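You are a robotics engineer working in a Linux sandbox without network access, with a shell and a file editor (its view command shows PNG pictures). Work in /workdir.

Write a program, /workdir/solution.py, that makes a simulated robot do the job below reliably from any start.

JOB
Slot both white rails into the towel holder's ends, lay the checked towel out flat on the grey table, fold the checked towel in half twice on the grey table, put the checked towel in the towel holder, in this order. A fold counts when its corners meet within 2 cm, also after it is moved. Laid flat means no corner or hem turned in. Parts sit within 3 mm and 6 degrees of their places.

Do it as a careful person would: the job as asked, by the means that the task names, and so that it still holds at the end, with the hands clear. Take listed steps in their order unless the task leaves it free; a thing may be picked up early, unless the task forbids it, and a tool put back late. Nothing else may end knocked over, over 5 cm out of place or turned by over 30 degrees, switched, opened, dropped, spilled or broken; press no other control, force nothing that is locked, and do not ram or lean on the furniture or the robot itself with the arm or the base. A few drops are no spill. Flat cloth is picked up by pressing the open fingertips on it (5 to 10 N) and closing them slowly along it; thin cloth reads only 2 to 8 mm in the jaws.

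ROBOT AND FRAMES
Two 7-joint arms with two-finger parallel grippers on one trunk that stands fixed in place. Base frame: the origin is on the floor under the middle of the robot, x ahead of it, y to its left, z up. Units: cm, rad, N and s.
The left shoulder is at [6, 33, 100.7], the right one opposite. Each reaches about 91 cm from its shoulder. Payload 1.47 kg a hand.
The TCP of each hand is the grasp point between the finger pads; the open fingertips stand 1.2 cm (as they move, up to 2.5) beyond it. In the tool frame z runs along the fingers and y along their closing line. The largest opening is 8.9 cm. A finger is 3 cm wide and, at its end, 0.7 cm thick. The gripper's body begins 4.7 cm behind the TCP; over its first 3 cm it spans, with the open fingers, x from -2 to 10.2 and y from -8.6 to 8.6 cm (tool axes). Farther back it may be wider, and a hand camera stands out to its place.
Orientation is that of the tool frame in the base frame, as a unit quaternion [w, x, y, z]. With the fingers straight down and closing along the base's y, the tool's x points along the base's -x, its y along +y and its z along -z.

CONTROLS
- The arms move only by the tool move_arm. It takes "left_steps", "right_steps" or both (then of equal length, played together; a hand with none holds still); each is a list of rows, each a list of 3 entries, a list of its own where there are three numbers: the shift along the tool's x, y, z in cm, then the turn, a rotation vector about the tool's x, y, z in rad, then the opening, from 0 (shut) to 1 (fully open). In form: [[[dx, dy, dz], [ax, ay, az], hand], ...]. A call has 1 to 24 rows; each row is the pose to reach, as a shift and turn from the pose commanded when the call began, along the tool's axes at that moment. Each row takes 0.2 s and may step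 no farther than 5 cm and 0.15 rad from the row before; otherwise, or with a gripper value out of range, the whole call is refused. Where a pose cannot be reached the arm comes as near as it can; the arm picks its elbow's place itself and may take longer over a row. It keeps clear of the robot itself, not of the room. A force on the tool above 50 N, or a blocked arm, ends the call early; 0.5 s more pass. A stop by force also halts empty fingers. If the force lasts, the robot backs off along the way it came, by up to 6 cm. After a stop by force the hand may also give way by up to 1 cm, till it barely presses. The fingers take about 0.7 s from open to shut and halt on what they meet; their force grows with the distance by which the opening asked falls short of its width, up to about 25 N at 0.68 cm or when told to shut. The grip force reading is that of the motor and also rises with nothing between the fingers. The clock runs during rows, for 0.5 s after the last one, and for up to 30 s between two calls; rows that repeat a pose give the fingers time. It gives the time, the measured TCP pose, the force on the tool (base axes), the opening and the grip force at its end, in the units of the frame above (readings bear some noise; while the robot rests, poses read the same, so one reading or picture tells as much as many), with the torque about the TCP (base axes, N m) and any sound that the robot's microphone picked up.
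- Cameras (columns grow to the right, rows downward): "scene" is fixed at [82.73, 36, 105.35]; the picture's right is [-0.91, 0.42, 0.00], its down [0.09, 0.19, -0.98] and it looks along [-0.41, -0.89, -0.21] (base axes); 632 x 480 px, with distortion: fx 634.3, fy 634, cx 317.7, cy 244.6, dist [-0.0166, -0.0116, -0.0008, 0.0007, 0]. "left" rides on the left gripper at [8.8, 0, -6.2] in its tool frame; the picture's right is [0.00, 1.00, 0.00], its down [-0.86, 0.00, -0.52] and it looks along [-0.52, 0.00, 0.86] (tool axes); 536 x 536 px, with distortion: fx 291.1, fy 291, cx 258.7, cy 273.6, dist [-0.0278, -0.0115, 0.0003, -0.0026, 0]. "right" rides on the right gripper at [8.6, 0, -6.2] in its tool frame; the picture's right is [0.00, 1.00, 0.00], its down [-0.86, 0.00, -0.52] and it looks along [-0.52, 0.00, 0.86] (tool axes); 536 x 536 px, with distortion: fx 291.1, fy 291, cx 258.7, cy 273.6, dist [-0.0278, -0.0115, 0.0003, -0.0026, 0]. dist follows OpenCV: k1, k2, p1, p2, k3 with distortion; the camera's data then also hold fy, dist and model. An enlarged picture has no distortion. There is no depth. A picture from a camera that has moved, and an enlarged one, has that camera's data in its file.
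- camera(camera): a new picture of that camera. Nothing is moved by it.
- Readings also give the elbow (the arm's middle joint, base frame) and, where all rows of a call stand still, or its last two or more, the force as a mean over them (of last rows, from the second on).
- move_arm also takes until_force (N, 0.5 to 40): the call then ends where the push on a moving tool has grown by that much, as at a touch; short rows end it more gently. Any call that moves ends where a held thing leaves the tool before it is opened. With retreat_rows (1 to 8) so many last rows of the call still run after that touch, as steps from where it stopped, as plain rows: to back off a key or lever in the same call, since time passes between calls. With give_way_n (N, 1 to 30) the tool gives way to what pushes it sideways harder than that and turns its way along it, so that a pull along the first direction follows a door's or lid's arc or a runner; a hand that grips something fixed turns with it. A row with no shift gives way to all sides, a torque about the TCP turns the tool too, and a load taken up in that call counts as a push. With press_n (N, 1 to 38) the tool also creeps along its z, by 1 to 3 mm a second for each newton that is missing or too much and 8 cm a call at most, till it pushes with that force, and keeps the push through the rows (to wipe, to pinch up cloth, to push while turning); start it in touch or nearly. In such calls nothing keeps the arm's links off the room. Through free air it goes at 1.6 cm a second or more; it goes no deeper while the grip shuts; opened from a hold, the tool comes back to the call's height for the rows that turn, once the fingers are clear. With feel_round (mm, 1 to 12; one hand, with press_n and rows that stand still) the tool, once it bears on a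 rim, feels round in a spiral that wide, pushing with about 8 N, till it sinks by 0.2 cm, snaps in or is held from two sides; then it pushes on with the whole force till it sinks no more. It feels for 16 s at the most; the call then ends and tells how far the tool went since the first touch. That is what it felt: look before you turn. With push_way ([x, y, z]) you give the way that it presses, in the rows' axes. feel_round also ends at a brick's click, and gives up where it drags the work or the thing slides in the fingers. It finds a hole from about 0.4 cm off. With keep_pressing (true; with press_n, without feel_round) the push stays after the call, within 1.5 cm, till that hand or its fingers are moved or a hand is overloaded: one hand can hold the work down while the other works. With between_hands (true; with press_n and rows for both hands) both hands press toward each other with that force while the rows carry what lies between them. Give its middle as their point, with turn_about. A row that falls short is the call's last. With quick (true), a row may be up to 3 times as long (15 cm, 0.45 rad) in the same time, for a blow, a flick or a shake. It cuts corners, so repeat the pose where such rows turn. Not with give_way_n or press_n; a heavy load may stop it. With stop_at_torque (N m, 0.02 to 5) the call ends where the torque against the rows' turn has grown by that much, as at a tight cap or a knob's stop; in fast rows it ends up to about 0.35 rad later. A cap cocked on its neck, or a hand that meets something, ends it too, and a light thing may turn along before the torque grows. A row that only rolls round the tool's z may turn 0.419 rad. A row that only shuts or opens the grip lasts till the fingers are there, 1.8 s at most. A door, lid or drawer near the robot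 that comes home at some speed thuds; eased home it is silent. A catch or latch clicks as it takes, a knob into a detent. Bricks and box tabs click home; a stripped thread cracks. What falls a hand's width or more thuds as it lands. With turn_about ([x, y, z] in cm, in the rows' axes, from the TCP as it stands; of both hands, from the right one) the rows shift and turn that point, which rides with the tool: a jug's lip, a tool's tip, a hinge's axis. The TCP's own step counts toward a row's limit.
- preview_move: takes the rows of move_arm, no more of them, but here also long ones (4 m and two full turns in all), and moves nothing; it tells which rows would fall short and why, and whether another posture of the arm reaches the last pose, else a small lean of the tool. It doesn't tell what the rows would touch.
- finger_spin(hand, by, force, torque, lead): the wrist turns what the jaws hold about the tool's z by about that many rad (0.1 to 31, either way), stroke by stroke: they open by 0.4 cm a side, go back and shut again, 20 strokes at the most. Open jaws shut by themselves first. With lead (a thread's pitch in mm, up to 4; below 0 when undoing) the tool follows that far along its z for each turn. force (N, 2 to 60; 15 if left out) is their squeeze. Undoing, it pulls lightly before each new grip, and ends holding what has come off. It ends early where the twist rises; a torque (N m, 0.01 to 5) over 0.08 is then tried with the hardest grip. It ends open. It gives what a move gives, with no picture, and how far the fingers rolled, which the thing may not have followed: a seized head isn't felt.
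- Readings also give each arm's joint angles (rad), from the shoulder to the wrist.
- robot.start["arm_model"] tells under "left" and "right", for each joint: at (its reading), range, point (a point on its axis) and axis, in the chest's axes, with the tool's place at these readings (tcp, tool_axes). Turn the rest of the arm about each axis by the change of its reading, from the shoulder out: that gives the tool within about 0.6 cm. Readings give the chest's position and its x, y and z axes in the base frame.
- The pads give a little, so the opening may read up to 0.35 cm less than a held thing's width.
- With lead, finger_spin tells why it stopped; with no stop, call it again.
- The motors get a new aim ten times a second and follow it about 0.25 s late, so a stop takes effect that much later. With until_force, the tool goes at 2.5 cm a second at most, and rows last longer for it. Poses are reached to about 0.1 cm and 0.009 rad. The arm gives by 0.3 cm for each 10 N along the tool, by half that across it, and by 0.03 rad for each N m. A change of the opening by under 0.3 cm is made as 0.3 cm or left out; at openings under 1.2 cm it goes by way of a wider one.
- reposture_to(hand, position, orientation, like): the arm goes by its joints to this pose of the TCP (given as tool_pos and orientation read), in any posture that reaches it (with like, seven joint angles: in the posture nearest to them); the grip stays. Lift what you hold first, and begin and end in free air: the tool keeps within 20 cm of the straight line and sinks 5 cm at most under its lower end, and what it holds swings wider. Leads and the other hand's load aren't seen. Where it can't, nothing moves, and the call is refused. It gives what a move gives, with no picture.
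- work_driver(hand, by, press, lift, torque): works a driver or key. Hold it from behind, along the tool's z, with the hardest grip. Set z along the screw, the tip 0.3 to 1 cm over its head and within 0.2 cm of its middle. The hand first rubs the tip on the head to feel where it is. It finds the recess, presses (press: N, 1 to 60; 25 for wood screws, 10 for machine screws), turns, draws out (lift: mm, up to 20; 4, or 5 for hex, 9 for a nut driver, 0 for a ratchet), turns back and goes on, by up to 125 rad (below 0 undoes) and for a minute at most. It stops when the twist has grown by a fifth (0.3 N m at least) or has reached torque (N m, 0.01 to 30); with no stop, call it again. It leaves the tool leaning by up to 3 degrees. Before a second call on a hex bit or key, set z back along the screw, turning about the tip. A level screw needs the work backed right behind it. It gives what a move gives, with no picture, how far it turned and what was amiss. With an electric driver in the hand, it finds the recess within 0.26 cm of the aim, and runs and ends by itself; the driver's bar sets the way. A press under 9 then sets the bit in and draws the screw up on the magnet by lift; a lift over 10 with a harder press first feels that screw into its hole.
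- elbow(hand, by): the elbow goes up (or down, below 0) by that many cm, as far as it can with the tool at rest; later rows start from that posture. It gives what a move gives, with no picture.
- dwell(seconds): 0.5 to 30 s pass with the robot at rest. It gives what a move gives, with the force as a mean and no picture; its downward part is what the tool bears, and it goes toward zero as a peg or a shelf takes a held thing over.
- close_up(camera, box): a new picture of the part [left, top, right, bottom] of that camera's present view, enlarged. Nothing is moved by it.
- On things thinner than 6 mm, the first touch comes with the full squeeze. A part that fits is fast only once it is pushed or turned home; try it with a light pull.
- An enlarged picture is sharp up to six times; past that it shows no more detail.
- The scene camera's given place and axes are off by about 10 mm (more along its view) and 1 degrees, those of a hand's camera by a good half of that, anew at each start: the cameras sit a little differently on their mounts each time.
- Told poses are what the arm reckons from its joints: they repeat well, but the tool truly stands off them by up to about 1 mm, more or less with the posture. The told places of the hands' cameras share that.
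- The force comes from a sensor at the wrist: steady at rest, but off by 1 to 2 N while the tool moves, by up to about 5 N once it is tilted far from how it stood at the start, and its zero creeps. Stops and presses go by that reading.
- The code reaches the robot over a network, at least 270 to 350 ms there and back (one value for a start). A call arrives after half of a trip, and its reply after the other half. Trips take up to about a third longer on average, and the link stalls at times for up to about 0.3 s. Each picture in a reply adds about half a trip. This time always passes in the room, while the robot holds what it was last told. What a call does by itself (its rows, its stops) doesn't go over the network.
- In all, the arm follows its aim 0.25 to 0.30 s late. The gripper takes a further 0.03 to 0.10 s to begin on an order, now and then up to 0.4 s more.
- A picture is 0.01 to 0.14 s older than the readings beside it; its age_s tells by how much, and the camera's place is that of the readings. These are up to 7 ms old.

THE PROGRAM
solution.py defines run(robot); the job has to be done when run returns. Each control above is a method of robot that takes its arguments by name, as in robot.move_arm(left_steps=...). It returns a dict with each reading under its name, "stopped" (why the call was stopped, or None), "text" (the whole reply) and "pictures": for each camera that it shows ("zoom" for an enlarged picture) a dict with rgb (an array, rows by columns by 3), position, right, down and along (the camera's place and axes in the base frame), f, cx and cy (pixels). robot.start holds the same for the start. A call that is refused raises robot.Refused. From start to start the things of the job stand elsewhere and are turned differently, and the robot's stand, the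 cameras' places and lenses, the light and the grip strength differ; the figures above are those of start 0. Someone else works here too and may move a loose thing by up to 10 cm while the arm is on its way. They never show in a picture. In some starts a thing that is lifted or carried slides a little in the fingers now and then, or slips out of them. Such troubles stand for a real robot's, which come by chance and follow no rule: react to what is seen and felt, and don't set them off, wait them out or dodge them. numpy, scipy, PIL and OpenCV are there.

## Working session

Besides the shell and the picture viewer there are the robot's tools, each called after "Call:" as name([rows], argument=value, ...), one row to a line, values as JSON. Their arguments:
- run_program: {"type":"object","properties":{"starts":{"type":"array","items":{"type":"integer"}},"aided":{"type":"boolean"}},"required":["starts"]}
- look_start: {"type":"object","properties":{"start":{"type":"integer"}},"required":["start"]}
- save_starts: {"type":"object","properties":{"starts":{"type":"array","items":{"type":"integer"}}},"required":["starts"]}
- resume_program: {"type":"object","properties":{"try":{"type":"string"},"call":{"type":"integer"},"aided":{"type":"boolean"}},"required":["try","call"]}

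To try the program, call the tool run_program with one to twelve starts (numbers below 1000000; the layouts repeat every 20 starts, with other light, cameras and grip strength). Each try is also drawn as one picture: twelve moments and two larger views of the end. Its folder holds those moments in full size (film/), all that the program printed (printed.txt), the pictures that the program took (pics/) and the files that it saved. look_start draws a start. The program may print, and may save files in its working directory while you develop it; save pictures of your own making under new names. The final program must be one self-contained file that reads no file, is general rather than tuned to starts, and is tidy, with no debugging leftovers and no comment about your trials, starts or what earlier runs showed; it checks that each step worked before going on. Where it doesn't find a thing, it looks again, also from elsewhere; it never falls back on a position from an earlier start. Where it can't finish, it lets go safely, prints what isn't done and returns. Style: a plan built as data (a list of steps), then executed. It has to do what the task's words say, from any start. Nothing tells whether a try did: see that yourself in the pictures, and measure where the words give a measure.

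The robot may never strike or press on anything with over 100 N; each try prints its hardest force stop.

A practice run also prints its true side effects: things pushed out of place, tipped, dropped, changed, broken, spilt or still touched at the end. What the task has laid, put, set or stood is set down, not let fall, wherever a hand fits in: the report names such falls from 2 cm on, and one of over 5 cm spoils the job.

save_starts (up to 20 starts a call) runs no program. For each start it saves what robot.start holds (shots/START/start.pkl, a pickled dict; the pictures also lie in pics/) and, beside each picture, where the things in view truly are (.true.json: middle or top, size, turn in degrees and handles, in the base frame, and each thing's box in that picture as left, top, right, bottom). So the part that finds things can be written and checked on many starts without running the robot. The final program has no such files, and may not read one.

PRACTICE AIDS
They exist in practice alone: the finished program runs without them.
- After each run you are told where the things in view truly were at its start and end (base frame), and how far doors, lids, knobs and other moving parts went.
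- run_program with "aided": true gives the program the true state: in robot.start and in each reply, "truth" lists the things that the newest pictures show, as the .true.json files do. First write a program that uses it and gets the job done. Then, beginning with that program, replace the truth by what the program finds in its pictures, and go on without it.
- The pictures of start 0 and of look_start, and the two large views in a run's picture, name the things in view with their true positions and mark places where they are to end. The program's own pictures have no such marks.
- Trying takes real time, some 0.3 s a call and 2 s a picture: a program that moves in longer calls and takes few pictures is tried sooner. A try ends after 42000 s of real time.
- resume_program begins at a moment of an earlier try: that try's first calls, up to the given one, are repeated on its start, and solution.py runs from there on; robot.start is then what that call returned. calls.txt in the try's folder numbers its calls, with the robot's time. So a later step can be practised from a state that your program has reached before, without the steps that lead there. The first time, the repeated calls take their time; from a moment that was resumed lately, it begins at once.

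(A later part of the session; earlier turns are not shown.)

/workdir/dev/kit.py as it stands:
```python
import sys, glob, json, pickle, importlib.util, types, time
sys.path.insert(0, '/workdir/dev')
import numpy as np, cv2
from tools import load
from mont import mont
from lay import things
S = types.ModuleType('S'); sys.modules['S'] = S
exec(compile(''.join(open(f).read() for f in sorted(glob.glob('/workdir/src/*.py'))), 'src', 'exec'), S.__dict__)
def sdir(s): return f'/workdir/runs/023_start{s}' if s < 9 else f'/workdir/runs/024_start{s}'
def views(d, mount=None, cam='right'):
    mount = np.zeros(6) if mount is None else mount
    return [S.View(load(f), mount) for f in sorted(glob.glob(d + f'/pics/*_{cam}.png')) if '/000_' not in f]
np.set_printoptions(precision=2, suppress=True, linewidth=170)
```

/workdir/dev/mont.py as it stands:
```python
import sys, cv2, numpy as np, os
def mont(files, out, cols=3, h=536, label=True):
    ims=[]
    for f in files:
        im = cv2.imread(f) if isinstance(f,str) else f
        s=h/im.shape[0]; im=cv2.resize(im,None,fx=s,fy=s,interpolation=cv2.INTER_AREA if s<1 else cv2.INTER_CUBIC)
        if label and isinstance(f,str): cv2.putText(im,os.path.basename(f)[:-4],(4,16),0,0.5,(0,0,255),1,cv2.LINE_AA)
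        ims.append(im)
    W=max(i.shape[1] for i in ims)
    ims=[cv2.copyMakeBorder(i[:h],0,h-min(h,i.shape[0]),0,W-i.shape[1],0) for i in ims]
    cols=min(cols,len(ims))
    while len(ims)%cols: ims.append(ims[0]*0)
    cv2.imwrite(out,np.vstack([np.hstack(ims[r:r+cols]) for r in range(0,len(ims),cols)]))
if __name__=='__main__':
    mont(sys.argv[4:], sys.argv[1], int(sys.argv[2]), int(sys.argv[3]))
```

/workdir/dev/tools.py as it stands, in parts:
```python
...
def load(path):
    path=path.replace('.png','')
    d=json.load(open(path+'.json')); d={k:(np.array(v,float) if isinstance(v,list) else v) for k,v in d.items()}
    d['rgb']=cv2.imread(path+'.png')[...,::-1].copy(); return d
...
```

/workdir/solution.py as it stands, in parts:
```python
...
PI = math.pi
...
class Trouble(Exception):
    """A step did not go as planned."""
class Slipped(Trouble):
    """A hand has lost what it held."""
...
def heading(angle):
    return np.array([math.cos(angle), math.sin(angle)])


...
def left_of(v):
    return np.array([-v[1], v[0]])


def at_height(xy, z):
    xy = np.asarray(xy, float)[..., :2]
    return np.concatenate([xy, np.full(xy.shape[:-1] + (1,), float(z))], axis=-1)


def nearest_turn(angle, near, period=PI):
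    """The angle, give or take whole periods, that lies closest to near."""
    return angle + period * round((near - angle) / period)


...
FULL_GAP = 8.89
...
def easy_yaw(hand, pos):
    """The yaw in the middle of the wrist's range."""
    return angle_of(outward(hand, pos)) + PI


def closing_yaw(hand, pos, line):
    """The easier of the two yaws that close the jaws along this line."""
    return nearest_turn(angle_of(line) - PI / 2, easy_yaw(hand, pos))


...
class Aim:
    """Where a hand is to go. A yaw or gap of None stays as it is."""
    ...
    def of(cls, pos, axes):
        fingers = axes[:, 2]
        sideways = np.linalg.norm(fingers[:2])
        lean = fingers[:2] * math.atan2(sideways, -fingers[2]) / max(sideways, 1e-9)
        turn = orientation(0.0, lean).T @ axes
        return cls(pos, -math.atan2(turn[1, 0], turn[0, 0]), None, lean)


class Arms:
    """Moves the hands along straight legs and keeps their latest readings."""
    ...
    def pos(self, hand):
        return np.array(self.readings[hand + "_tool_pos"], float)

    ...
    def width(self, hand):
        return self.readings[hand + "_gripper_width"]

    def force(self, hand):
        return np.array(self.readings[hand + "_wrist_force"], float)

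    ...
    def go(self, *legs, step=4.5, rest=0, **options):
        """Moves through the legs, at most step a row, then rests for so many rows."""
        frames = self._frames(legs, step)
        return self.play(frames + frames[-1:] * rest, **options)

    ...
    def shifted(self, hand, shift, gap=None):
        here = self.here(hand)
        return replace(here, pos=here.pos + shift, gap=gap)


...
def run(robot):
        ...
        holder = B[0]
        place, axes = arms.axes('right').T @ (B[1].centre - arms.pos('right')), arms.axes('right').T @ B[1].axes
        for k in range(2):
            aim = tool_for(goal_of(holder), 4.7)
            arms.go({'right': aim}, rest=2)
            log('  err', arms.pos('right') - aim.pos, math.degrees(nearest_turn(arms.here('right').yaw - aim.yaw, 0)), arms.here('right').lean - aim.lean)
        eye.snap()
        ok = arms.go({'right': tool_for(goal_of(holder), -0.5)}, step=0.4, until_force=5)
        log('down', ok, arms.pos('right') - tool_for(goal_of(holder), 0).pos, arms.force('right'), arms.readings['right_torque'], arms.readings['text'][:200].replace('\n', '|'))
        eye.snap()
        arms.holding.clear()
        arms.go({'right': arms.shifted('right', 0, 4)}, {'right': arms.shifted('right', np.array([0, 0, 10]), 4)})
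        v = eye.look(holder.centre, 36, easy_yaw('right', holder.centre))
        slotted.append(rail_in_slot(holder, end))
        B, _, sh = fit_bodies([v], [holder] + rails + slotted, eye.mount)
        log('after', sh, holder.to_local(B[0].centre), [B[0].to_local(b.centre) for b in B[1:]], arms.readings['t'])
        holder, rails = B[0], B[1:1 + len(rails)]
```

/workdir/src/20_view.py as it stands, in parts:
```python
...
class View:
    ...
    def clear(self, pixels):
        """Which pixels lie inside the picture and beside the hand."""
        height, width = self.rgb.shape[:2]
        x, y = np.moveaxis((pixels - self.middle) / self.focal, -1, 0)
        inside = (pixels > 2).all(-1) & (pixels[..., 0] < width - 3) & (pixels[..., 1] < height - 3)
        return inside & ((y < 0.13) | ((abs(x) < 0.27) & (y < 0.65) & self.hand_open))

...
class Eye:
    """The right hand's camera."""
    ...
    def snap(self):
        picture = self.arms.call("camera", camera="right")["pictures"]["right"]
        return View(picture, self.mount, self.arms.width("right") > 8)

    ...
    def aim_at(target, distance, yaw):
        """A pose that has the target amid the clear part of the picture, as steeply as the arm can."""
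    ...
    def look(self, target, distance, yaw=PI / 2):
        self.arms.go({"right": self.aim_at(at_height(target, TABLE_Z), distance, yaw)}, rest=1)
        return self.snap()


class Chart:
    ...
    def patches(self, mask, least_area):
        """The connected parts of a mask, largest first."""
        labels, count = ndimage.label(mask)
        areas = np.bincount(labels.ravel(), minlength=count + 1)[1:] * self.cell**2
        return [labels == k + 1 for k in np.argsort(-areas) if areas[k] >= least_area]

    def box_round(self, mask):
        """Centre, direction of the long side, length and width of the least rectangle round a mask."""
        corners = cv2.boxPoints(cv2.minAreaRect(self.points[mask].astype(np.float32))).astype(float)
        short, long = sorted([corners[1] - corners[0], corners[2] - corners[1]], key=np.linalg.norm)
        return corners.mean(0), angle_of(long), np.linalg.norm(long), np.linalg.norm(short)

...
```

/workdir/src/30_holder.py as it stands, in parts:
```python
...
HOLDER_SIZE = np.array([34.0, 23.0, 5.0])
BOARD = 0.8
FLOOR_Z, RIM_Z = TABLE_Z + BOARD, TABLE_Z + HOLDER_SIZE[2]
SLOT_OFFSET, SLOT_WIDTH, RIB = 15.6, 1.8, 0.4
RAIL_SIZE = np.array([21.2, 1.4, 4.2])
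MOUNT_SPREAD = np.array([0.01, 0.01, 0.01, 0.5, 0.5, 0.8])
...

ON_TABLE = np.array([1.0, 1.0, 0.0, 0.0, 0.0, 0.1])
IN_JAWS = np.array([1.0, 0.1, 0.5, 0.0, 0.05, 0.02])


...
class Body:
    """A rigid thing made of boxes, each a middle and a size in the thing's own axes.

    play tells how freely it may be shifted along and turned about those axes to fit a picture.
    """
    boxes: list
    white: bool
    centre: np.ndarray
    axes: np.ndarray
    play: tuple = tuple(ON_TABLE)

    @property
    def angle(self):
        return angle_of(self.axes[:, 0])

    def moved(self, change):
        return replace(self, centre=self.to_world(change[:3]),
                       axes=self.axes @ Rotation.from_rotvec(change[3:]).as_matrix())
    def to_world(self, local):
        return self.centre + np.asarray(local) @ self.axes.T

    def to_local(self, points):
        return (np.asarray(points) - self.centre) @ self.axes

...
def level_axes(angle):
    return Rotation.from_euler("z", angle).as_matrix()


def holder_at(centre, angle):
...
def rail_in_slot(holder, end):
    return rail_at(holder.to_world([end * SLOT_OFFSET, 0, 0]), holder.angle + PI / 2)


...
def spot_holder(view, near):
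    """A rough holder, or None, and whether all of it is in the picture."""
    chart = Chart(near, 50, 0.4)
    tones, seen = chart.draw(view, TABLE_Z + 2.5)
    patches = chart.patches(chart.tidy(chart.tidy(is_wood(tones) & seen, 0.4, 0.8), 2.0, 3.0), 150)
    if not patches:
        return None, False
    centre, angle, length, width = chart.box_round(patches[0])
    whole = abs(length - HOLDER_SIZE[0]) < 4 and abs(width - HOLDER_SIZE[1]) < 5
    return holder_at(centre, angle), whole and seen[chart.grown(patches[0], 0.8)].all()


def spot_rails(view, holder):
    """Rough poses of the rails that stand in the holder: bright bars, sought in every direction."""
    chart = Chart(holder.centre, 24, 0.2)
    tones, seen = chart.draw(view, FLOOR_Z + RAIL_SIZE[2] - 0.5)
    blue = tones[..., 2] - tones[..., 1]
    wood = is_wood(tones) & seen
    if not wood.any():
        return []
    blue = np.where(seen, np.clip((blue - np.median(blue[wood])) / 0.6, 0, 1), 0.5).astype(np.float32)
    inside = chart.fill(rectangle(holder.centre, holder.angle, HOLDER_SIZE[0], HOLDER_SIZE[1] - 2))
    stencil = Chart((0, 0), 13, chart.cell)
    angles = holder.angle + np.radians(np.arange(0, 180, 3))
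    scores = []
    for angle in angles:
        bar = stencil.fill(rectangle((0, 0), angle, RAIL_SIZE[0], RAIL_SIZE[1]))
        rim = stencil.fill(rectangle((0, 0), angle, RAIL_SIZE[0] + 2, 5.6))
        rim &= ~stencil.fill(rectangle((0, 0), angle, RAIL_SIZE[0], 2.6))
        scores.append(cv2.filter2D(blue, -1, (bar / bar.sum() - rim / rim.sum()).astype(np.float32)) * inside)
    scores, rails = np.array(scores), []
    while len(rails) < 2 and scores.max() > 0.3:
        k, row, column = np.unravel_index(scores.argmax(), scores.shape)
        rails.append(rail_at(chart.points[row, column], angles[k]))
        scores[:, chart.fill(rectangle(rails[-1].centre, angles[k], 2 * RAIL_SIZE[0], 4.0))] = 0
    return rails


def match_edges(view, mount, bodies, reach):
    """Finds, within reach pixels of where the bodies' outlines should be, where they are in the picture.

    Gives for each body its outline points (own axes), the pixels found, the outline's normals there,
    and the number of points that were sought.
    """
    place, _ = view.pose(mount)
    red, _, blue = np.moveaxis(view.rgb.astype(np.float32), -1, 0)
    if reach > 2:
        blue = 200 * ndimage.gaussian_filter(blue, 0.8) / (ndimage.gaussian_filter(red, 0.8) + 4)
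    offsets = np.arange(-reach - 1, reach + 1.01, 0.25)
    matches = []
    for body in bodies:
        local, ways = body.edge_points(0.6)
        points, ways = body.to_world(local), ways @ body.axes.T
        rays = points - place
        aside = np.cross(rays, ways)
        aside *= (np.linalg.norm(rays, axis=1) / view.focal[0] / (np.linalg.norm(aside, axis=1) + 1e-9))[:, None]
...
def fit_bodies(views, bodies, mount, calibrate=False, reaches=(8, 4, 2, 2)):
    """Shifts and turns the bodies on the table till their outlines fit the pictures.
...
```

Call:
run_program(starts=[4,10,2,12], aided=true)

```text
start 4: the program ran to its end; ended at 75 s after 41 calls; force stops 0; side effects: none; picture: runs/025_start4/film.png
truly, at the start (base frame, cm): towel holder middle [43.1, -46.6, 76.5], turned 74.0 degrees; white rail middle [42.1, -50.1, 76.9], turned 164.0 degrees; white rail middle [44.1, -43.1, 76.9], turned 164.0 degrees; checked towel middle [46.0, -5.1, 76.3], its own corners [[36.2, -6.8, 74.1], [42.9, -14.6, 74.9], [59.2, 3.3, 74.1], [40.2, -8.6, 78.7]], 18% lying open; grey table top [58.5, -18.0, 74.0], turned 90.0 degrees; towel holder top [43.1, -46.6, 74.8], turned 74.0 degrees; teal t-shirt middle [60.6, -76.8, 77.6], its own corners (two of the hem, then the upper outer ends) [[62.0, -85.0, 74.6], [60.2, -78.1, 74.5], [71.0, -72.1, 74.5], [53.2, -82.5, 74.5]], the middle of its top edge [63.1, -69.0, 75.0], 19% lying open
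truly, at the end (base frame, cm): towel holder middle [43.1, -46.6, 76.5], turned 74.0 degrees; white rail middle [58.0, -50.8, 79.0], turned 74.0 degrees; white rail middle [28.1, -42.3, 76.9], turned 74.0 degrees; checked towel middle [46.0, -5.1, 76.3], its own corners [[36.2, -6.8, 74.1], [42.9, -14.6, 74.9], [59.2, 3.3, 74.1], [40.2, -8.6, 78.7]], 18% lying open; grey table top [58.5, -18.0, 74.0], turned 90.0 degrees; towel holder top [43.1, -46.6, 74.8], turned 74.0 degrees

start 10: the program ran to its end; ended at 74 s after 41 calls; force stops 0; side effects: none; picture: runs/025_start10/film.png
truly, at the start (base frame, cm): towel holder middle [56.8, -55.3, 76.5], turned -102.0 degrees; white rail middle [57.5, -51.8, 76.9], turned -12.0 degrees; white rail middle [56.0, -58.8, 76.9], turned -12.0 degrees; checked towel middle [51.0, -20.1, 76.3], its own corners [[41.2, -21.8, 74.1], [47.9, -29.6, 74.9], [64.2, -11.7, 74.1], [45.2, -23.6, 78.7]], 18% lying open; grey table top [63.5, -33.0, 74.0], turned 90.0 degrees; towel holder top [56.8, -55.3, 74.8], turned -102.0 degrees
truly, at the end (base frame, cm): towel holder middle [56.7, -55.2, 76.5], turned -102.0 degrees; white rail middle [41.5, -52.1, 79.0], turned -102.0 degrees; white rail middle [72.2, -58.7, 81.1], turned -103.0 degrees; checked towel middle [51.0, -20.1, 76.3], its own corners [[41.2, -21.8, 74.1], [47.9, -29.6, 74.9], [64.2, -11.7, 74.1], [45.2, -23.6, 78.7]], 18% lying open; grey table top [63.5, -33.0, 74.0], turned 90.0 degrees; towel holder top [56.7, -55.2, 74.8], turned -102.0 degrees

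start 2: the program ran to its end; ended at 74 s after 41 calls; force stops 0; side effects: none; picture: runs/025_start2/film.png
truly, at the start (base frame, cm): towel holder middle [44.4, -49.7, 76.5], turned 161.0 degrees; white rail middle [47.8, -50.8, 76.9], turned -109.0 degrees; white rail middle [40.9, -48.6, 76.9], turned -109.0 degrees; checked towel middle [51.0, -15.1, 76.3], its own corners [[41.2, -16.8, 74.1], [47.9, -24.6, 74.9], [64.2, -6.7, 74.1], [45.2, -18.6, 78.7]], 18% lying open; grey table top [63.5, -28.0, 74.0], turned 90.0 degrees; towel holder top [44.4, -49.7, 74.8], turned 161.0 degrees; laundry tub middle [73.4, 18.7, 78.2], turned -100.0 degrees
truly, at the end (base frame, cm): towel holder middle [44.4, -49.7, 76.5], turned 161.0 degrees; white rail middle [49.4, -35.0, 76.9], turned -19.0 degrees; white rail middle [39.2, -64.4, 79.0], turned -19.0 degrees; checked towel middle [51.0, -15.1, 76.3], its own corners [[41.2, -16.8, 74.1], [47.9, -24.6, 74.9], [64.2, -6.7, 74.1], [45.2, -18.6, 78.7]], 18% lying open; grey table top [63.5, -28.0, 74.0], turned 90.0 degrees; towel holder top [44.4, -49.7, 74.8], turned 161.0 degrees

start 12: the program ran to its end; ended at 76 s after 41 calls; force stops 0; side effects: none; picture: runs/025_start12/film.png
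truly, at the start (base frame, cm): towel holder middle [48.4, -33.4, 76.5], turned 101.0 degrees; white rail middle [49.1, -36.9, 76.9], turned -169.0 degrees; white rail middle [47.8, -29.8, 76.9], turned -169.0 degrees; checked towel middle [56.0, -0.1, 76.3], its own corners [[46.2, -1.8, 74.1], [52.9, -9.6, 74.9], [69.2, 8.3, 74.1], [50.2, -3.6, 78.7]], 18% lying open; grey table top [68.5, -13.0, 74.0], turned 90.0 degrees; towel holder top [48.4, -33.4, 74.8], turned 101.0 degrees
truly, at the end (base frame, cm): towel holder middle [48.4, -33.4, 76.5], turned 101.0 degrees; white rail middle [63.6, -30.5, 79.0], turned 101.0 degrees; white rail middle [33.0, -36.2, 79.1], turned 101.0 degrees; checked towel middle [56.0, -0.1, 76.3], its own corners [[46.2, -1.8, 74.1], [52.9, -9.6, 74.9], [69.2, 8.3, 74.1], [50.2, -3.6, 78.7]], 18% lying open; grey table top [68.5, -13.0, 74.0], turned 90.0 degrees; towel holder top [48.4, -33.4, 74.8], turned 101.0 degrees
```

```bash
cd /workdir; for s in 4 10 2 12; do cat runs/025_start$s/log.txt | cut -c1-330; echo; done; python3 dev/mont.py tmp/m.png 5 400 $(ls runs/025_start10/pics/*_right.png | tail -10)
```

```text
cal [ 0.008 -0.012  0.01  -0.074  0.323 -0.794] [np.float64(0.8497706422018348), np.float64(0.9416666666666667), np.float64(0.8916666666666667)] [ 43.046 -46.471  74.   ] -15.932880595433973
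near [np.float64(0.9340659340659341), np.float64(1.0), np.float64(0.9629629629629629)] [array([ 0.043, -0.045,  0.   ]), array([-0.07 ,  0.001,  0.   ]), array([-0.082,  0.017,  0.   ])] [-0.04489844208405509, -0.07787169162872593, -0.23495572178587634]
grip True 1.4 [0.3 0.1 1. ] [-0.014  0.004  1.11 ]
held [np.float64(0.7916666666666666), np.float64(1.0)] [-0.134  0.016  0.   ] 0.35464474548304437 [ 0.04  -0.045 -0.219] [ 0.001 -0.933  0.121]
  err [-0.026  0.037 -0.079] -0.16950223297895592 [-0.004  0.004]
  err [ 0.004 -0.033  0.051] -0.16950223297895592 [ 0.001 -0.002]
down False [0.054 0.007 3.611] [ 0.4  0.2 -1.5] [-0.03, 0.06, -0.01] t: 42.2|left_tool_pos: [28.03, 38.0, 107.97]|left_orientation: [0.002, 1.0, 0.0, -0.002]|left_wrist_force: [-0.1, -0.4, -0.3]|left_torque: [0.06, -0.02, 0.01]|left_gripper_width: 8.88|left_finger_forc
after [np.float64(0.7421383647798742), np.float64(0.2111111111111111), np.float64(0.7209302325581395)] [ 0.08  -0.002  0.   ] [array([0.035, 3.762, 2.9  ]), array([16.502,  0.625,  2.9  ])] 48.2
near [np.float64(1.0), np.float64(1.0)] [array([0.055, 0.01 , 0.   ]), array([-0.057, -0.122,  0.   ])] [-0.0035763264519086367, -0.040777585131155314]
grip True 1.4 [0.3 0.2 0.1] [-0.016  0.032  1.1  ]
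held [np.float64(0.55), np.float64(0.9090909090909091)] [-0.054  0.113  0.   ] 0.28043922370180496 [-0.062  0.011 -0.374] [-0.    -1.92  -0.245]
  err [ 0.031  0.029 -0.032] -0.13581579181885367 [ 0. -0.]
  err [ 0.021 -0.081  0.048] -0.06654902465249338 [ 0. -0.]
down False [-0.009 -0.071  2.748] [ 0.1  0.6 -0.8] [-0.06, 0.02, -0.01] t: 68.2|left_tool_pos: [28.01, 38.01, 107.97]|left_orientation: [0.002, 1.0, 0.0, -0.002]|left_wrist_force: [-0.1, -0.2, -0.2]|left_torque: [0.01, 0.0, 0.01]|left_gripper_width: 8.88|left_finger_force
after [np.float64(0.7983193277310925), np.float64(0.813953488372093), np.float64(0.8627450980392157)] [ 0.073 -0.148  0.   ] [array([16.425,  0.573,  2.9  ]), array([-15.659,   0.062,   2.9  ])] 74.1

cal [ 0.009  0.001 -0.011  0.385 -0.436  0.08 ] [np.float64(0.8406658739595719), np.float64(0.9722222222222222), np.float64(0.9305555555555556)] [ 56.766 -55.3    74.   ] -11.8487681336224
near [np.float64(0.6352941176470588), np.float64(1.0), np.float64(0.8783783783783784)] [array([ 0.049, -0.031,  0.   ]), array([-0.025, -0.019,  0.   ]), array([-0.022,  0.005,  0.   ])] [0.14052628791758212, -0.05517301782967428, -0.26761521487828777]
grip True 1.41 [0.  0.1 0. ] [-0.002 -0.039  1.09 ]
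held [np.float64(0.3023255813953488), np.float64(1.0)] [-0.015  0.159  0.   ] -0.8993250991743156 [ 0.06  -0.125 -0.07 ] [-0.001 -0.189  0.074]
  err [ 0.006 -0.013  0.06 ] -0.03052200046231383 [ 0.005 -0.004]
  err [-0.004 -0.003 -0.03 ] -0.12002148034368984 [0.012 0.003]
down False [ 0.076 -0.063  4.11 ] [-0.5 -0.1  0. ] [0.0, -0.03, 0.02] t: 41.7|left_tool_pos: [27.96, 38.04, 107.98]|left_orientation: [-0.003, 1.0, 0.0, 0.002]|left_wrist_force: [0.1, 0.4, -0.5]|left_torque: [-0.05, 0.03, -0.01]|left_gripper_width: 8.89|left_finger_forc
after [np.float64(0.7516339869281046), np.float64(0.9111111111111111), np.float64(0.0)] [-0.048 -0.147  0.   ] [array([-0.022,  3.623,  2.9  ]), array([16.095, -0.372,  2.9  ])] 47.5
near [np.float64(0.9775280898876404), np.float64(1.0)] [array([0.068, 0.004, 0.   ]), array([-0.024, -0.011,  0.   ])] [-0.11123856898966612, -0.08040887931305078]
grip True 1.41 [-0.3  0.1 -0.2] [0.011 0.004 1.09 ]
held [np.float64(0.7555555555555555), np.float64(1.0)] [-0.135  0.115  0.   ] 0.3071698872395905 [ 0.036 -0.115 -0.099] [-0.001 -0.114  0.043]
  err [-0.037 -0.033 -0.039] -0.07442838910429982 [-0.003  0.002]
  err [0.053 0.057 0.061] -0.07442838910429982 [ 0.002 -0.004]
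down False [-0.007  0.007  2.261] [-0.4  0.3  0.2] [-0.07, -0.02, -0.02] t: 67.5|left_tool_pos: [27.96, 38.04, 107.98]|left_orientation: [-0.003, 1.0, 0.0, 0.002]|left_wrist_force: [-0.5, 0.0, -0.4]|left_torque: [0.0, -0.07, 0.0]|left_gripper_width: 8.89|left_finger_force:
after [np.float64(0.6585365853658537), np.float64(0.14285714285714285), np.float64(0.8974358974358975)] [ 0.051 -0.13   0.   ] [array([17.523, -0.676,  2.9  ]), array([-16.617,  -0.509,   2.9  ])] 73.2

cal [ 0.002 -0.008 -0.006 -0.478 -0.264 -0.143] [np.float64(0.7361282367447596), np.float64(1.0), np.float64(0.9861111111111112)] [ 44.325 -49.762  74.   ] 71.20771503322833
near [np.float64(0.8351648351648352), np.float64(1.0), np.float64(0.96)] [array([0.008, 0.   , 0.   ]), array([ 0.03 , -0.005,  0.   ]), array([0.001, 0.021, 0.   ])] [-0.19877245985846773, 0.017282792153327457, 0.14532028483060191]
grip True 1.39 [-0.1  0.3 -0.2] [ 0.039 -0.043  1.06 ]
held [np.float64(0.9130434782608695), np.float64(0.9444444444444444)] [0.043 0.07  0.   ] 0.0002747627652184379 [-0.026 -0.052 -0.095] [-0.001  0.447 -0.299]
  err [ 0.04   0.048 -0.024] 0.23304882711339953 [-0.003 -0.   ]
  err [ 0.03   0.038 -0.024] 0.23304882711339953 [-0.003 -0.   ]
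down False [-0.03  -0.052  0.326] [ 0.   0.2 -0.2] [-0.06, -0.14, 0.02] t: 45.1|left_tool_pos: [28.02, 38.03, 107.94]|left_orientation: [-0.003, 1.0, -0.001, 0.001]|left_wrist_force: [0.3, 0.2, 0.3]|left_torque: [-0.03, 0.07, -0.01]|left_gripper_width: 8.88|left_finger_fo
after [np.float64(0.6827956989247311), np.float64(0.9777777777777777), np.float64(0.8070175438596491)] [-0.03  -0.088  0.   ] [array([0.047, 3.554, 2.9  ]), array([15.666, -0.036,  2.9  ])] 49.5
near [np.float64(0.7469879518072289), np.float64(1.0)] [array([-0.4  , -1.201,  0.   ]), array([ 0.034, -0.017,  0.   ])] [0.05418175920902794, -0.017648041446850157]
grip True 1.39 [0. 0. 0.] [-0.052  0.058  1.03 ]
held [np.float64(0.7777777777777778), np.float64(1.0)] [1.263 0.187 0.   ] 0.5450510151593656 [-0.125 -0.085  0.043] [0.001 0.007 0.475]
  err [0.084 0.031 0.063] 0.09873168580594689 [-0.003 -0.002]
  err [-0.076  0.041 -0.067] 0.09873168580594689 [-0.003 -0.002]
down False [-0.056  0.051  4.023] [-0.2  0.1 -0.7] [-0.01, -0.02, 0.01] t: 69.2|left_tool_pos: [28.02, 38.03, 107.94]|left_orientation: [-0.003, 1.0, -0.001, 0.001]|left_wrist_force: [0.3, 0.2, 0.2]|left_torque: [-0.03, 0.05, 0.0]|left_gripper_width: 8.88|left_finger_forc
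after [np.float64(0.5539568345323741), np.float64(0.8245614035087719), np.float64(0.8863636363636364)] [ 0.019 -0.16   0.   ] [array([15.66 , -0.059,  2.9  ]), array([-16.636,   0.457,   2.9  ])] 73.5

cal [ 0.002 -0.002  0.004  0.397 -0.597 -0.372] [np.float64(0.8858501783590963), np.float64(0.9527777777777777), np.float64(0.9277777777777778)] [ 48.621 -33.475  74.   ] 10.528132571340375
near [np.float64(0.9772727272727273), np.float64(1.0), np.float64(0.9210526315789473)] [array([ 0.025, -0.011,  0.   ]), array([-0.049, -0.009,  0.   ]), array([-0.049, -0.001,  0.   ])] [-0.0316722367877113, -0.033534257554345734, -0.26495800340853715]
grip True 1.39 [-0.1  0.   0. ] [0.041 0.019 1.05 ]
held [np.float64(0.9166666666666666), np.float64(1.0)] [-0.088  0.055  0.   ] 0.04783106795256688 [ 0.254  0.232 -0.607] [ 0.002 -3.225 -0.6  ]
  err [-0.001 -0.058 -0.016] -0.1629421729858728 [-0.002 -0.002]
  err [-0.051  0.002  0.034] -0.1629421729858728 [-0.002 -0.002]
down False [0.009 0.052 1.624] [ 0.   0.1 -0.6] [-0.01, -0.01, 0.0] t: 43.4|left_tool_pos: [28.01, 37.98, 107.94]|left_orientation: [-0.003, 1.0, 0.001, -0.003]|left_wrist_force: [0.1, -0.3, -0.2]|left_torque: [0.04, 0.02, 0.01]|left_gripper_width: 8.87|left_finger_fo
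after [np.float64(0.879746835443038), np.float64(0.9111111111111111), np.float64(0.9302325581395349)] [ 0.015 -0.105  0.   ] [array([0.063, 3.61 , 2.9  ]), array([16.533,  0.534,  2.9  ])] 49.0
near [np.float64(0.9354838709677419), np.float64(1.0)] [array([0.075, 0.05 , 0.   ]), array([-0.053,  0.   ,  0.   ])] [-0.05098033491819288, -0.022867466917509554]
grip True 1.39 [-0.2  0.3  0. ] [0.031 0.026 1.03 ]
held [np.float64(0.9787234042553191), np.float64(0.9444444444444444)] [-0.086  0.063  0.   ] 0.18108406105023692 [ 0.261  0.228 -0.669] [ 0.004 -3.435 -0.508]
  err [-0.041 -0.02  -0.029] 0.019314179249951324 [0.008 0.004]
  err [0.019 0.01  0.031] 0.019314179249938602 [-0.002 -0.009]
down False [0.039 0.02  1.391] [-0.7  0.2  1.4] [0.14, 0.02, 0.07] t: 69.7|left_tool_pos: [28.0, 37.98, 107.94]|left_orientation: [-0.003, 1.0, 0.001, -0.003]|left_wrist_force: [0.1, 0.2, 0.1]|left_torque: [-0.02, 0.01, 0.01]|left_gripper_width: 8.87|left_finger_forc
after [np.float64(0.8473282442748091), np.float64(0.9512195121951219), np.float64(1.0)] [-0.491 -0.08   0.   ] [array([17.017,  0.546,  2.9  ]), array([-16.257,   0.443,   2.9  ])] 75.8
```

View /workdir/tmp/m.png

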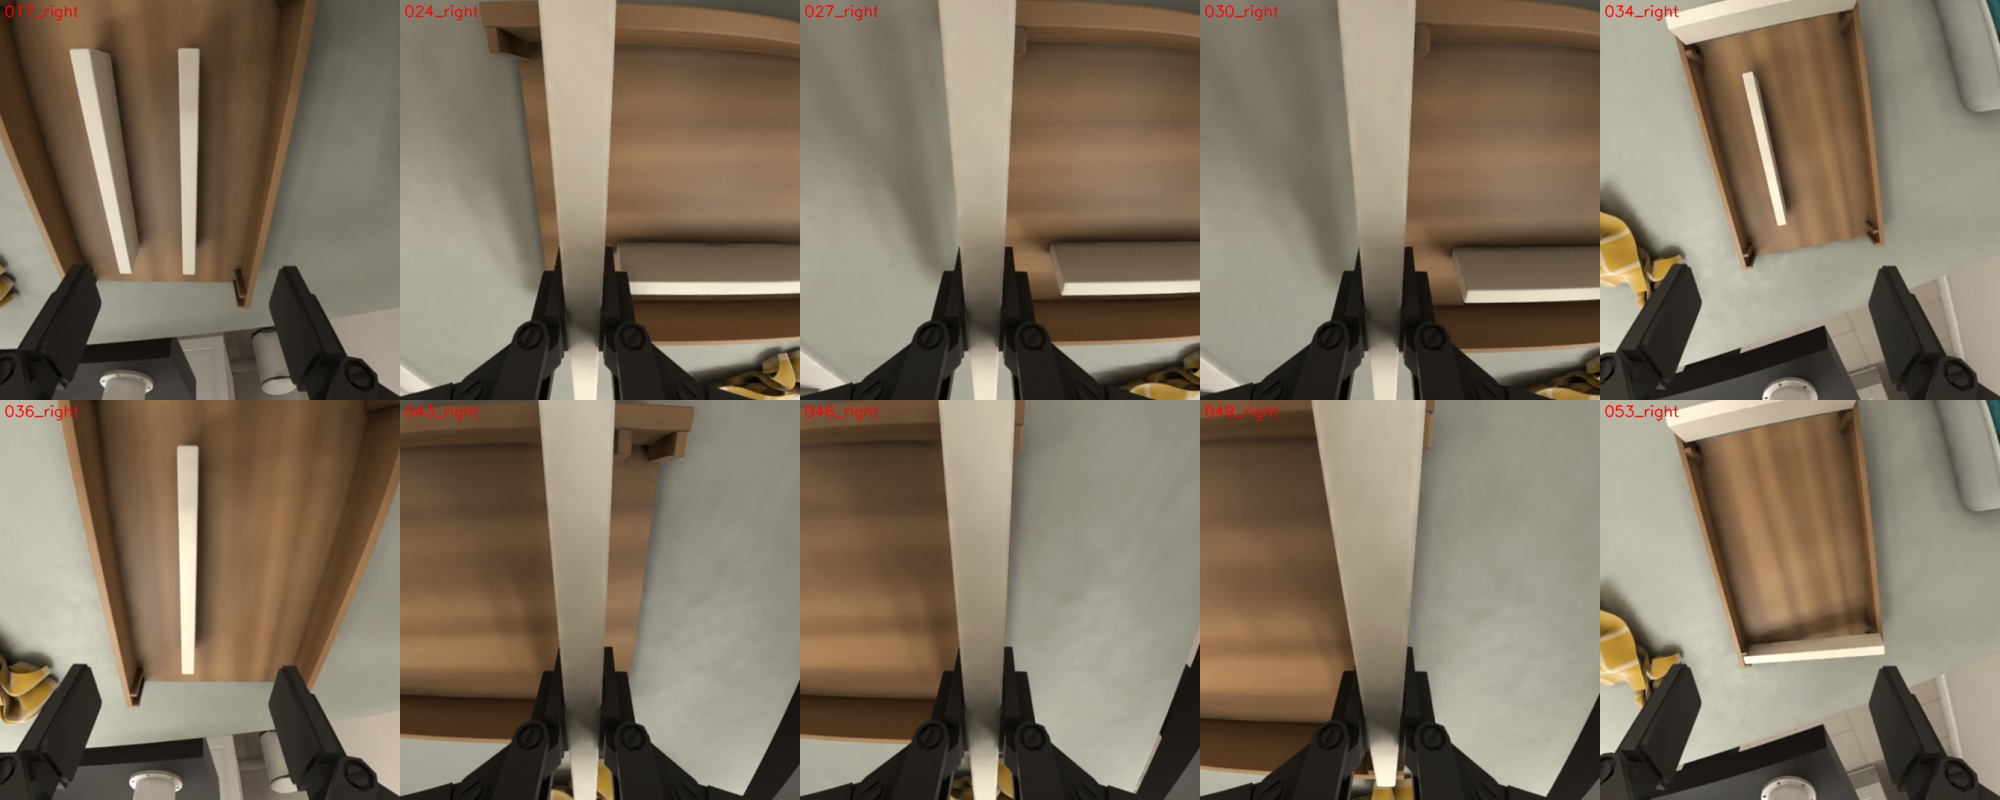

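```bash
cd /workdir
python3 - <<'E'
p='src/20_view.py'; s=open(p).read()
s=s.replace('''        return inside & ((y < 0.13) | ((abs(x) < 0.27) & (y < 0.65) & self.hand_open))''','''        beside = abs(x) < 0.27 if self.hand_open else (abs(x) < 0.14) | (abs(x) > 0.42)
        return inside & ((y < 0.13) | (beside & (y < 0.62)))''')
open(p,'w').write(s)
p='src/30_holder.py'; s=open(p).read()
s=s.replace("ndimage.gaussian_filter(red, 0.8) + 4)","ndimage.gaussian_filter(red, 0.8) + 30)")
s=s.replace('''ON_TABLE = np.array([1.0, 1.0, 0.0, 0.0, 0.0, 0.1])
IN_JAWS = np.array([1.0, 0.1, 0.5, 0.0, 0.05, 0.02])
''','''ON_TABLE = (1.0, 1.0, 0.0, 0.0, 0.0, 0.1)
CLOSE_BY = (0.5, 0.5, 0.2, 0.003, 0.003, 0.02)
IN_JAWS = (1.0, 0.2, 0.5, 0.0, 0.05, 0.01)
''').replace("tuple(ON_TABLE)","ON_TABLE")
s=s.replace('''    """A rough holder, or None, and whether all of it is in the picture."""''','''    """A rough pose of the holder, or None."""''')
a=s.index("    if not patches:\n        return None, False"); b=s.index("def spot_rails")
s=s[:a]+'''    return holder_at(*chart.box_round(patches[0])[:2]) if patches else None


'''+s[b:]
open(p,'w').write(s)
E
cat > src/40_rails.py <<'E'
# ---------------------------------------------------------------- slotting the rails

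GRIP_OFF_CENTRE = 2.0
GRIP_DEPTH = 1.0
ENTRY_TILT = 0.047
END_PLAY = (HOLDER_SIZE[1] - 2 * BOARD - RAIL_SIZE[0]) / 2
SEARCH_SPOTS = [(50, -48), (50, -15), (45, -70), (70, -40), (50, 10)]


class HolderWork:
    """Keeps track of the holder and slots its rails, with the right hand."""

    def __init__(self, arms, eye):
        self.arms, self.eye = arms, eye
        self.holder = None
        self.loose, self.empty_ends = [], [1, -1]

    def search(self):
        for spot in SEARCH_SPOTS:
            self.holder = spot_holder(self.eye.look(spot, 55), spot)
            if self.holder:
                return
        raise Trouble("the towel holder is not in sight")

    def view_from_above(self):
        """A picture with the holder in its middle; the holder's rough pose is taken from it."""
        for _ in range(4):
            if self.holder is None:
                self.search()
            centre = self.holder.centre
            view = self.eye.look(centre, 38, easy_yaw("right", centre))
            self.holder = spot_holder(view, centre)
            if self.holder and np.linalg.norm(self.holder.centre - centre) < 5:
                return view
        raise Trouble("the towel holder could not be brought into view")

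    def calibrate(self):
        """Finds how the camera really sits on its mount, from pictures of the holder taken all round."""
        views = [self.view_from_above()]
        bodies = [self.holder] + spot_rails(views[0], self.holder)
        centre = self.holder.centre[:2]
        for turn, distance, aside in ((-PI / 2, 30, 0), (-0.3, 42, 11), (0.3, 42, -11), (PI / 2, 24, 0)):
            yaw = easy_yaw("right", centre) + turn
            views.append(self.eye.look(centre + aside * left_of(heading(yaw)), distance, yaw))
        bodies, mount, shares = fit_bodies(views, bodies, np.zeros(6), True, (20, 12, 6, 3, 2, 2))
        log("calibrated", mount, shares, bodies[0].centre, math.degrees(bodies[0].angle))
        if shares[0] < 0.55 or max(abs(mount) / MOUNT_SPREAD) > 4:
            raise Trouble("the pictures of the towel holder do not agree")
        self.eye.mount, self.holder = mount, bodies[0]

    def inspect(self):
        """Looks where the holder is, which of its slots are empty and where loose rails stand."""
        view = self.view_from_above()
        bodies, _, shares = fit_bodies([view], [self.holder] + spot_rails(view, self.holder), self.eye.mount,
                                       reaches=(16, 8, 4, 2, 2))
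        log("inspect", shares, bodies[0].centre, [bodies[0].to_local(b.centre) for b in bodies[1:]])
        if shares[0] < 0.4:
            raise Trouble("the towel holder's outline could not be made out")
        self.holder = bodies[0]
        self.loose = [rail for rail, share in zip(bodies[1:], shares[1:]) if share > 0.6 and
                      not any(self.sits_in(rail, end) for end in (1, -1))]
        self.empty_ends = []
        for end in (1, -1):
            fixed = replace(self.holder, play=(0,) * 6)
            bodies, _, shares = fit_bodies([view], [rail_in_slot(self.holder, end), fixed], self.eye.mount,
                                           reaches=(4, 2))
            log("  end", end, shares[0], self.holder.to_local(bodies[0].centre))
            if shares[0] < 0.5 or not self.sits_in(bodies[0], end):
                self.empty_ends.append(end)

    def sits_in(self, rail, end):
        home = rail_in_slot(self.holder, end)
        return (np.linalg.norm(rail.centre - home.centre) < 0.42 and
                abs(nearest_turn(rail.angle - home.angle, 0)) < 0.025)

    def pick_rail(self):
        """Grips a loose rail so that its end lies under the camera, and gives it in the tool's axes."""
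        arms, rail = self.arms, self.loose[0]
        yaw = closing_yaw("right", rail.centre, rail.axes[:, 1])
        arms.go({"right": Aim(at_height(rail.centre, RIM_Z + 9), yaw, FULL_GAP)}, rest=1)
        bodies, _, shares = fit_bodies([self.eye.snap()], self.loose + [self.holder], self.eye.mount)
        log("near", shares, rail.to_local(bodies[0].centre), self.holder.to_local(bodies[-1].centre))
        if shares[0] < 0.6 or np.linalg.norm(bodies[0].centre - rail.centre) > 0.6:
            raise Trouble("the rail is no longer where it was")
        rail = bodies[0]
        yaw = nearest_turn(rail.angle, yaw)
        grip = rail.centre + at_height(-GRIP_OFF_CENTRE * heading(yaw), RAIL_SIZE[2] / 2 - GRIP_DEPTH)
        arms.go({"right": Aim(grip + [0, 0, 4.5], yaw, 4.5)})
        if not arms.go({"right": Aim(grip, yaw)}, until_force=6):
            raise Trouble("the fingers met something above the rail")
        arms.go({"right": arms.shifted("right", 0, gap=0)})
        if abs(arms.width("right") - RAIL_SIZE[1]) > 0.35:
            raise Trouble("the rail is not in the jaws")
        arms.holding.add("right")
        held = self.in_tool(replace(rail, axes=level_axes(yaw + PI), play=IN_JAWS))
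        return replace(held, centre=held.centre * [1, 0, 1])

    def in_tool(self, body):
        axes = self.arms.axes("right")
        return replace(body, centre=(body.centre - self.arms.pos("right")) @ axes, axes=axes.T @ body.axes)

    def in_room(self, held):
        axes = self.arms.axes("right")
        return replace(held, centre=self.arms.pos("right") + axes @ held.centre, axes=axes @ held.axes)

    def over_slot(self, held, end, height, short=0.0, tilt=0.0, inward=0.0):
        """The hand's pose with the rail's end under the camera so high above the rim and so far short of home.

        With tilt, the other end is the higher one.
        """
        slot = self.holder.to_world([end * (SLOT_OFFSET - inward), 0, 0])
        side = math.copysign(1, -heading(easy_yaw("right", slot)) @ self.holder.axes[:2, 1])
        axes = self.holder.axes @ level_axes(side * PI / 2) @ Rotation.from_euler("y", tilt).as_matrix()
        corner = self.holder.to_world([end * (SLOT_OFFSET - inward), side * (RAIL_SIZE[0] / 2 - short),
                                       HOLDER_SIZE[2] + height])
        tool_axes = axes @ held.axes.T
        return Aim.of(corner - axes @ (RAIL_SIZE * [0.5, 0, -0.5]) - tool_axes @ held.centre, tool_axes)

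    def measure(self, held):
        """Sees in one picture how the rail sits in the jaws and where the holder is from there."""
        if self.arms.width("right") < RAIL_SIZE[1] / 2:
            raise Slipped("the rail has left the jaws")
        rail, holder = self.in_room(held), replace(self.holder, play=CLOSE_BY)
        view = self.eye.snap()
        dump("held", (view, rail, holder))
        bodies, _, shares = fit_bodies([view], [rail, holder], self.eye.mount, reaches=(40, 20, 10, 5, 2, 2))
        log("held", shares, rail.to_local(bodies[0].centre), np.degrees(Rotation.from_matrix(rail.axes.T @ bodies[0].axes).as_rotvec()), holder.to_local(bodies[1].centre), np.degrees(Rotation.from_matrix(holder.axes.T @ bodies[1].axes).as_rotvec()))
        if min(shares) < 0.4:
            raise Trouble("the rail and its slot could not be made out")
        self.holder = bodies[1]
        return self.in_tool(bodies[0])

    def slot_rail(self):
        arms, end = self.arms, self.empty_ends[0]
        held = self.pick_rail()
        lift = np.array([0, 0, RIM_Z + 0.6 - FLOOR_Z])
        arms.go({"right": arms.shifted("right", lift)}, {"right": self.over_slot(held, end, 0.6, inward=2.5)},
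                step=3, rest=2)
        held = self.measure(held)
        hover = self.over_slot(held, end, 0.35, 0.3, ENTRY_TILT)
        for _ in range(2):
            arms.go({"right": hover}, step=1, rest=1)
        way_in = [self.over_slot(held, end, *pose) for pose in
                  ((-0.65, 0.3, ENTRY_TILT), (-0.65, -END_PLAY, ENTRY_TILT), (-1.1, -END_PLAY, 0.0))]
        ok = arms.go(*[{"right": aim} for aim in way_in], step=0.15, until_force=4)
        log("in", ok, arms.pos("right") - way_in[-1].pos, arms.force("right"), arms.readings["right_torque"])
        self.eye.snap()
        home = self.over_slot(held, end, FLOOR_Z - RIM_Z)
        ok = arms.go({"right": self.over_slot(held, end, -1.5)}, {"right": replace(home, pos=home.pos - [0, 0, 0.6])}, step=0.3, until_force=6)
        log("home", ok, arms.pos("right") - home.pos, arms.force("right"), arms.readings["text"][-200:].replace("\n", "|"))
        arms.holding.clear()
        arms.go({"right": arms.shifted("right", 0, gap=4)}, {"right": arms.shifted("right", np.array([0, 0, 10]))})


E
cat > dev/log.py <<'E'
import pickle
LOG = open('log.txt', 'w')
np.set_printoptions(precision=2, suppress=True, linewidth=250, legacy='1.25')
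def _r(a): return round(a, 2) if isinstance(a, float) else [_r(b) for b in a] if isinstance(a, (list, tuple)) else a
def log(*a): print(*map(_r, a), file=LOG, flush=True)
_N = [0]
def _plain(o):
    if isinstance(o, (list, tuple)): return [_plain(b) for b in o]
    if isinstance(o, (View, Body)): return dict(o.__dict__, _class=type(o).__name__)
    return o
def dump(name, o):
    _N[0] += 1; pickle.dump(_plain(o), open(f'dump_{_N[0]:02d}_{name}.pkl', 'wb'))
E
cat > dev/r1.py <<'E'
def run(robot):
    arms = Arms(robot); eye = Eye(arms); work = HolderWork(arms, eye)
    arms.go({'left': Aim([28, 38, 108], PI, FULL_GAP), 'right': eye.aim_at([50, -48, 74], 55, PI / 2)})
    work.calibrate()
    for k in range(2):
        work.inspect()
        work.slot_rail()
    work.inspect()
    print(work.empty_ends)
E
cat > dev/build.sh <<'E'
#!/bin/bash
# build.sh [dev files appended] | final
cd /workdir
if [ "$1" == final ]; then cat src/*.py | grep -v -E '^\s*(log|dump)\(' > solution.py; else cat src/*.py dev/log.py $@ > solution.py; fi
python3 -c "import ast;ast.parse(open('solution.py').read())"; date
E
cat >> dev/kit.py <<'E'
S.log = print; S.dump = lambda *a: None
def undump(f):
    def un(o):
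        if isinstance(o, list): return [un(b) for b in o]
        if isinstance(o, dict) and '_class' in o:
            x = object.__new__(getattr(S, o.pop('_class'))); x.__dict__.update(o); return x
        return o
    return un(pickle.load(open(f, 'rb')))
E
bash dev/build.sh dev/r1.py
```

```text
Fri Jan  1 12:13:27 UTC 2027
```

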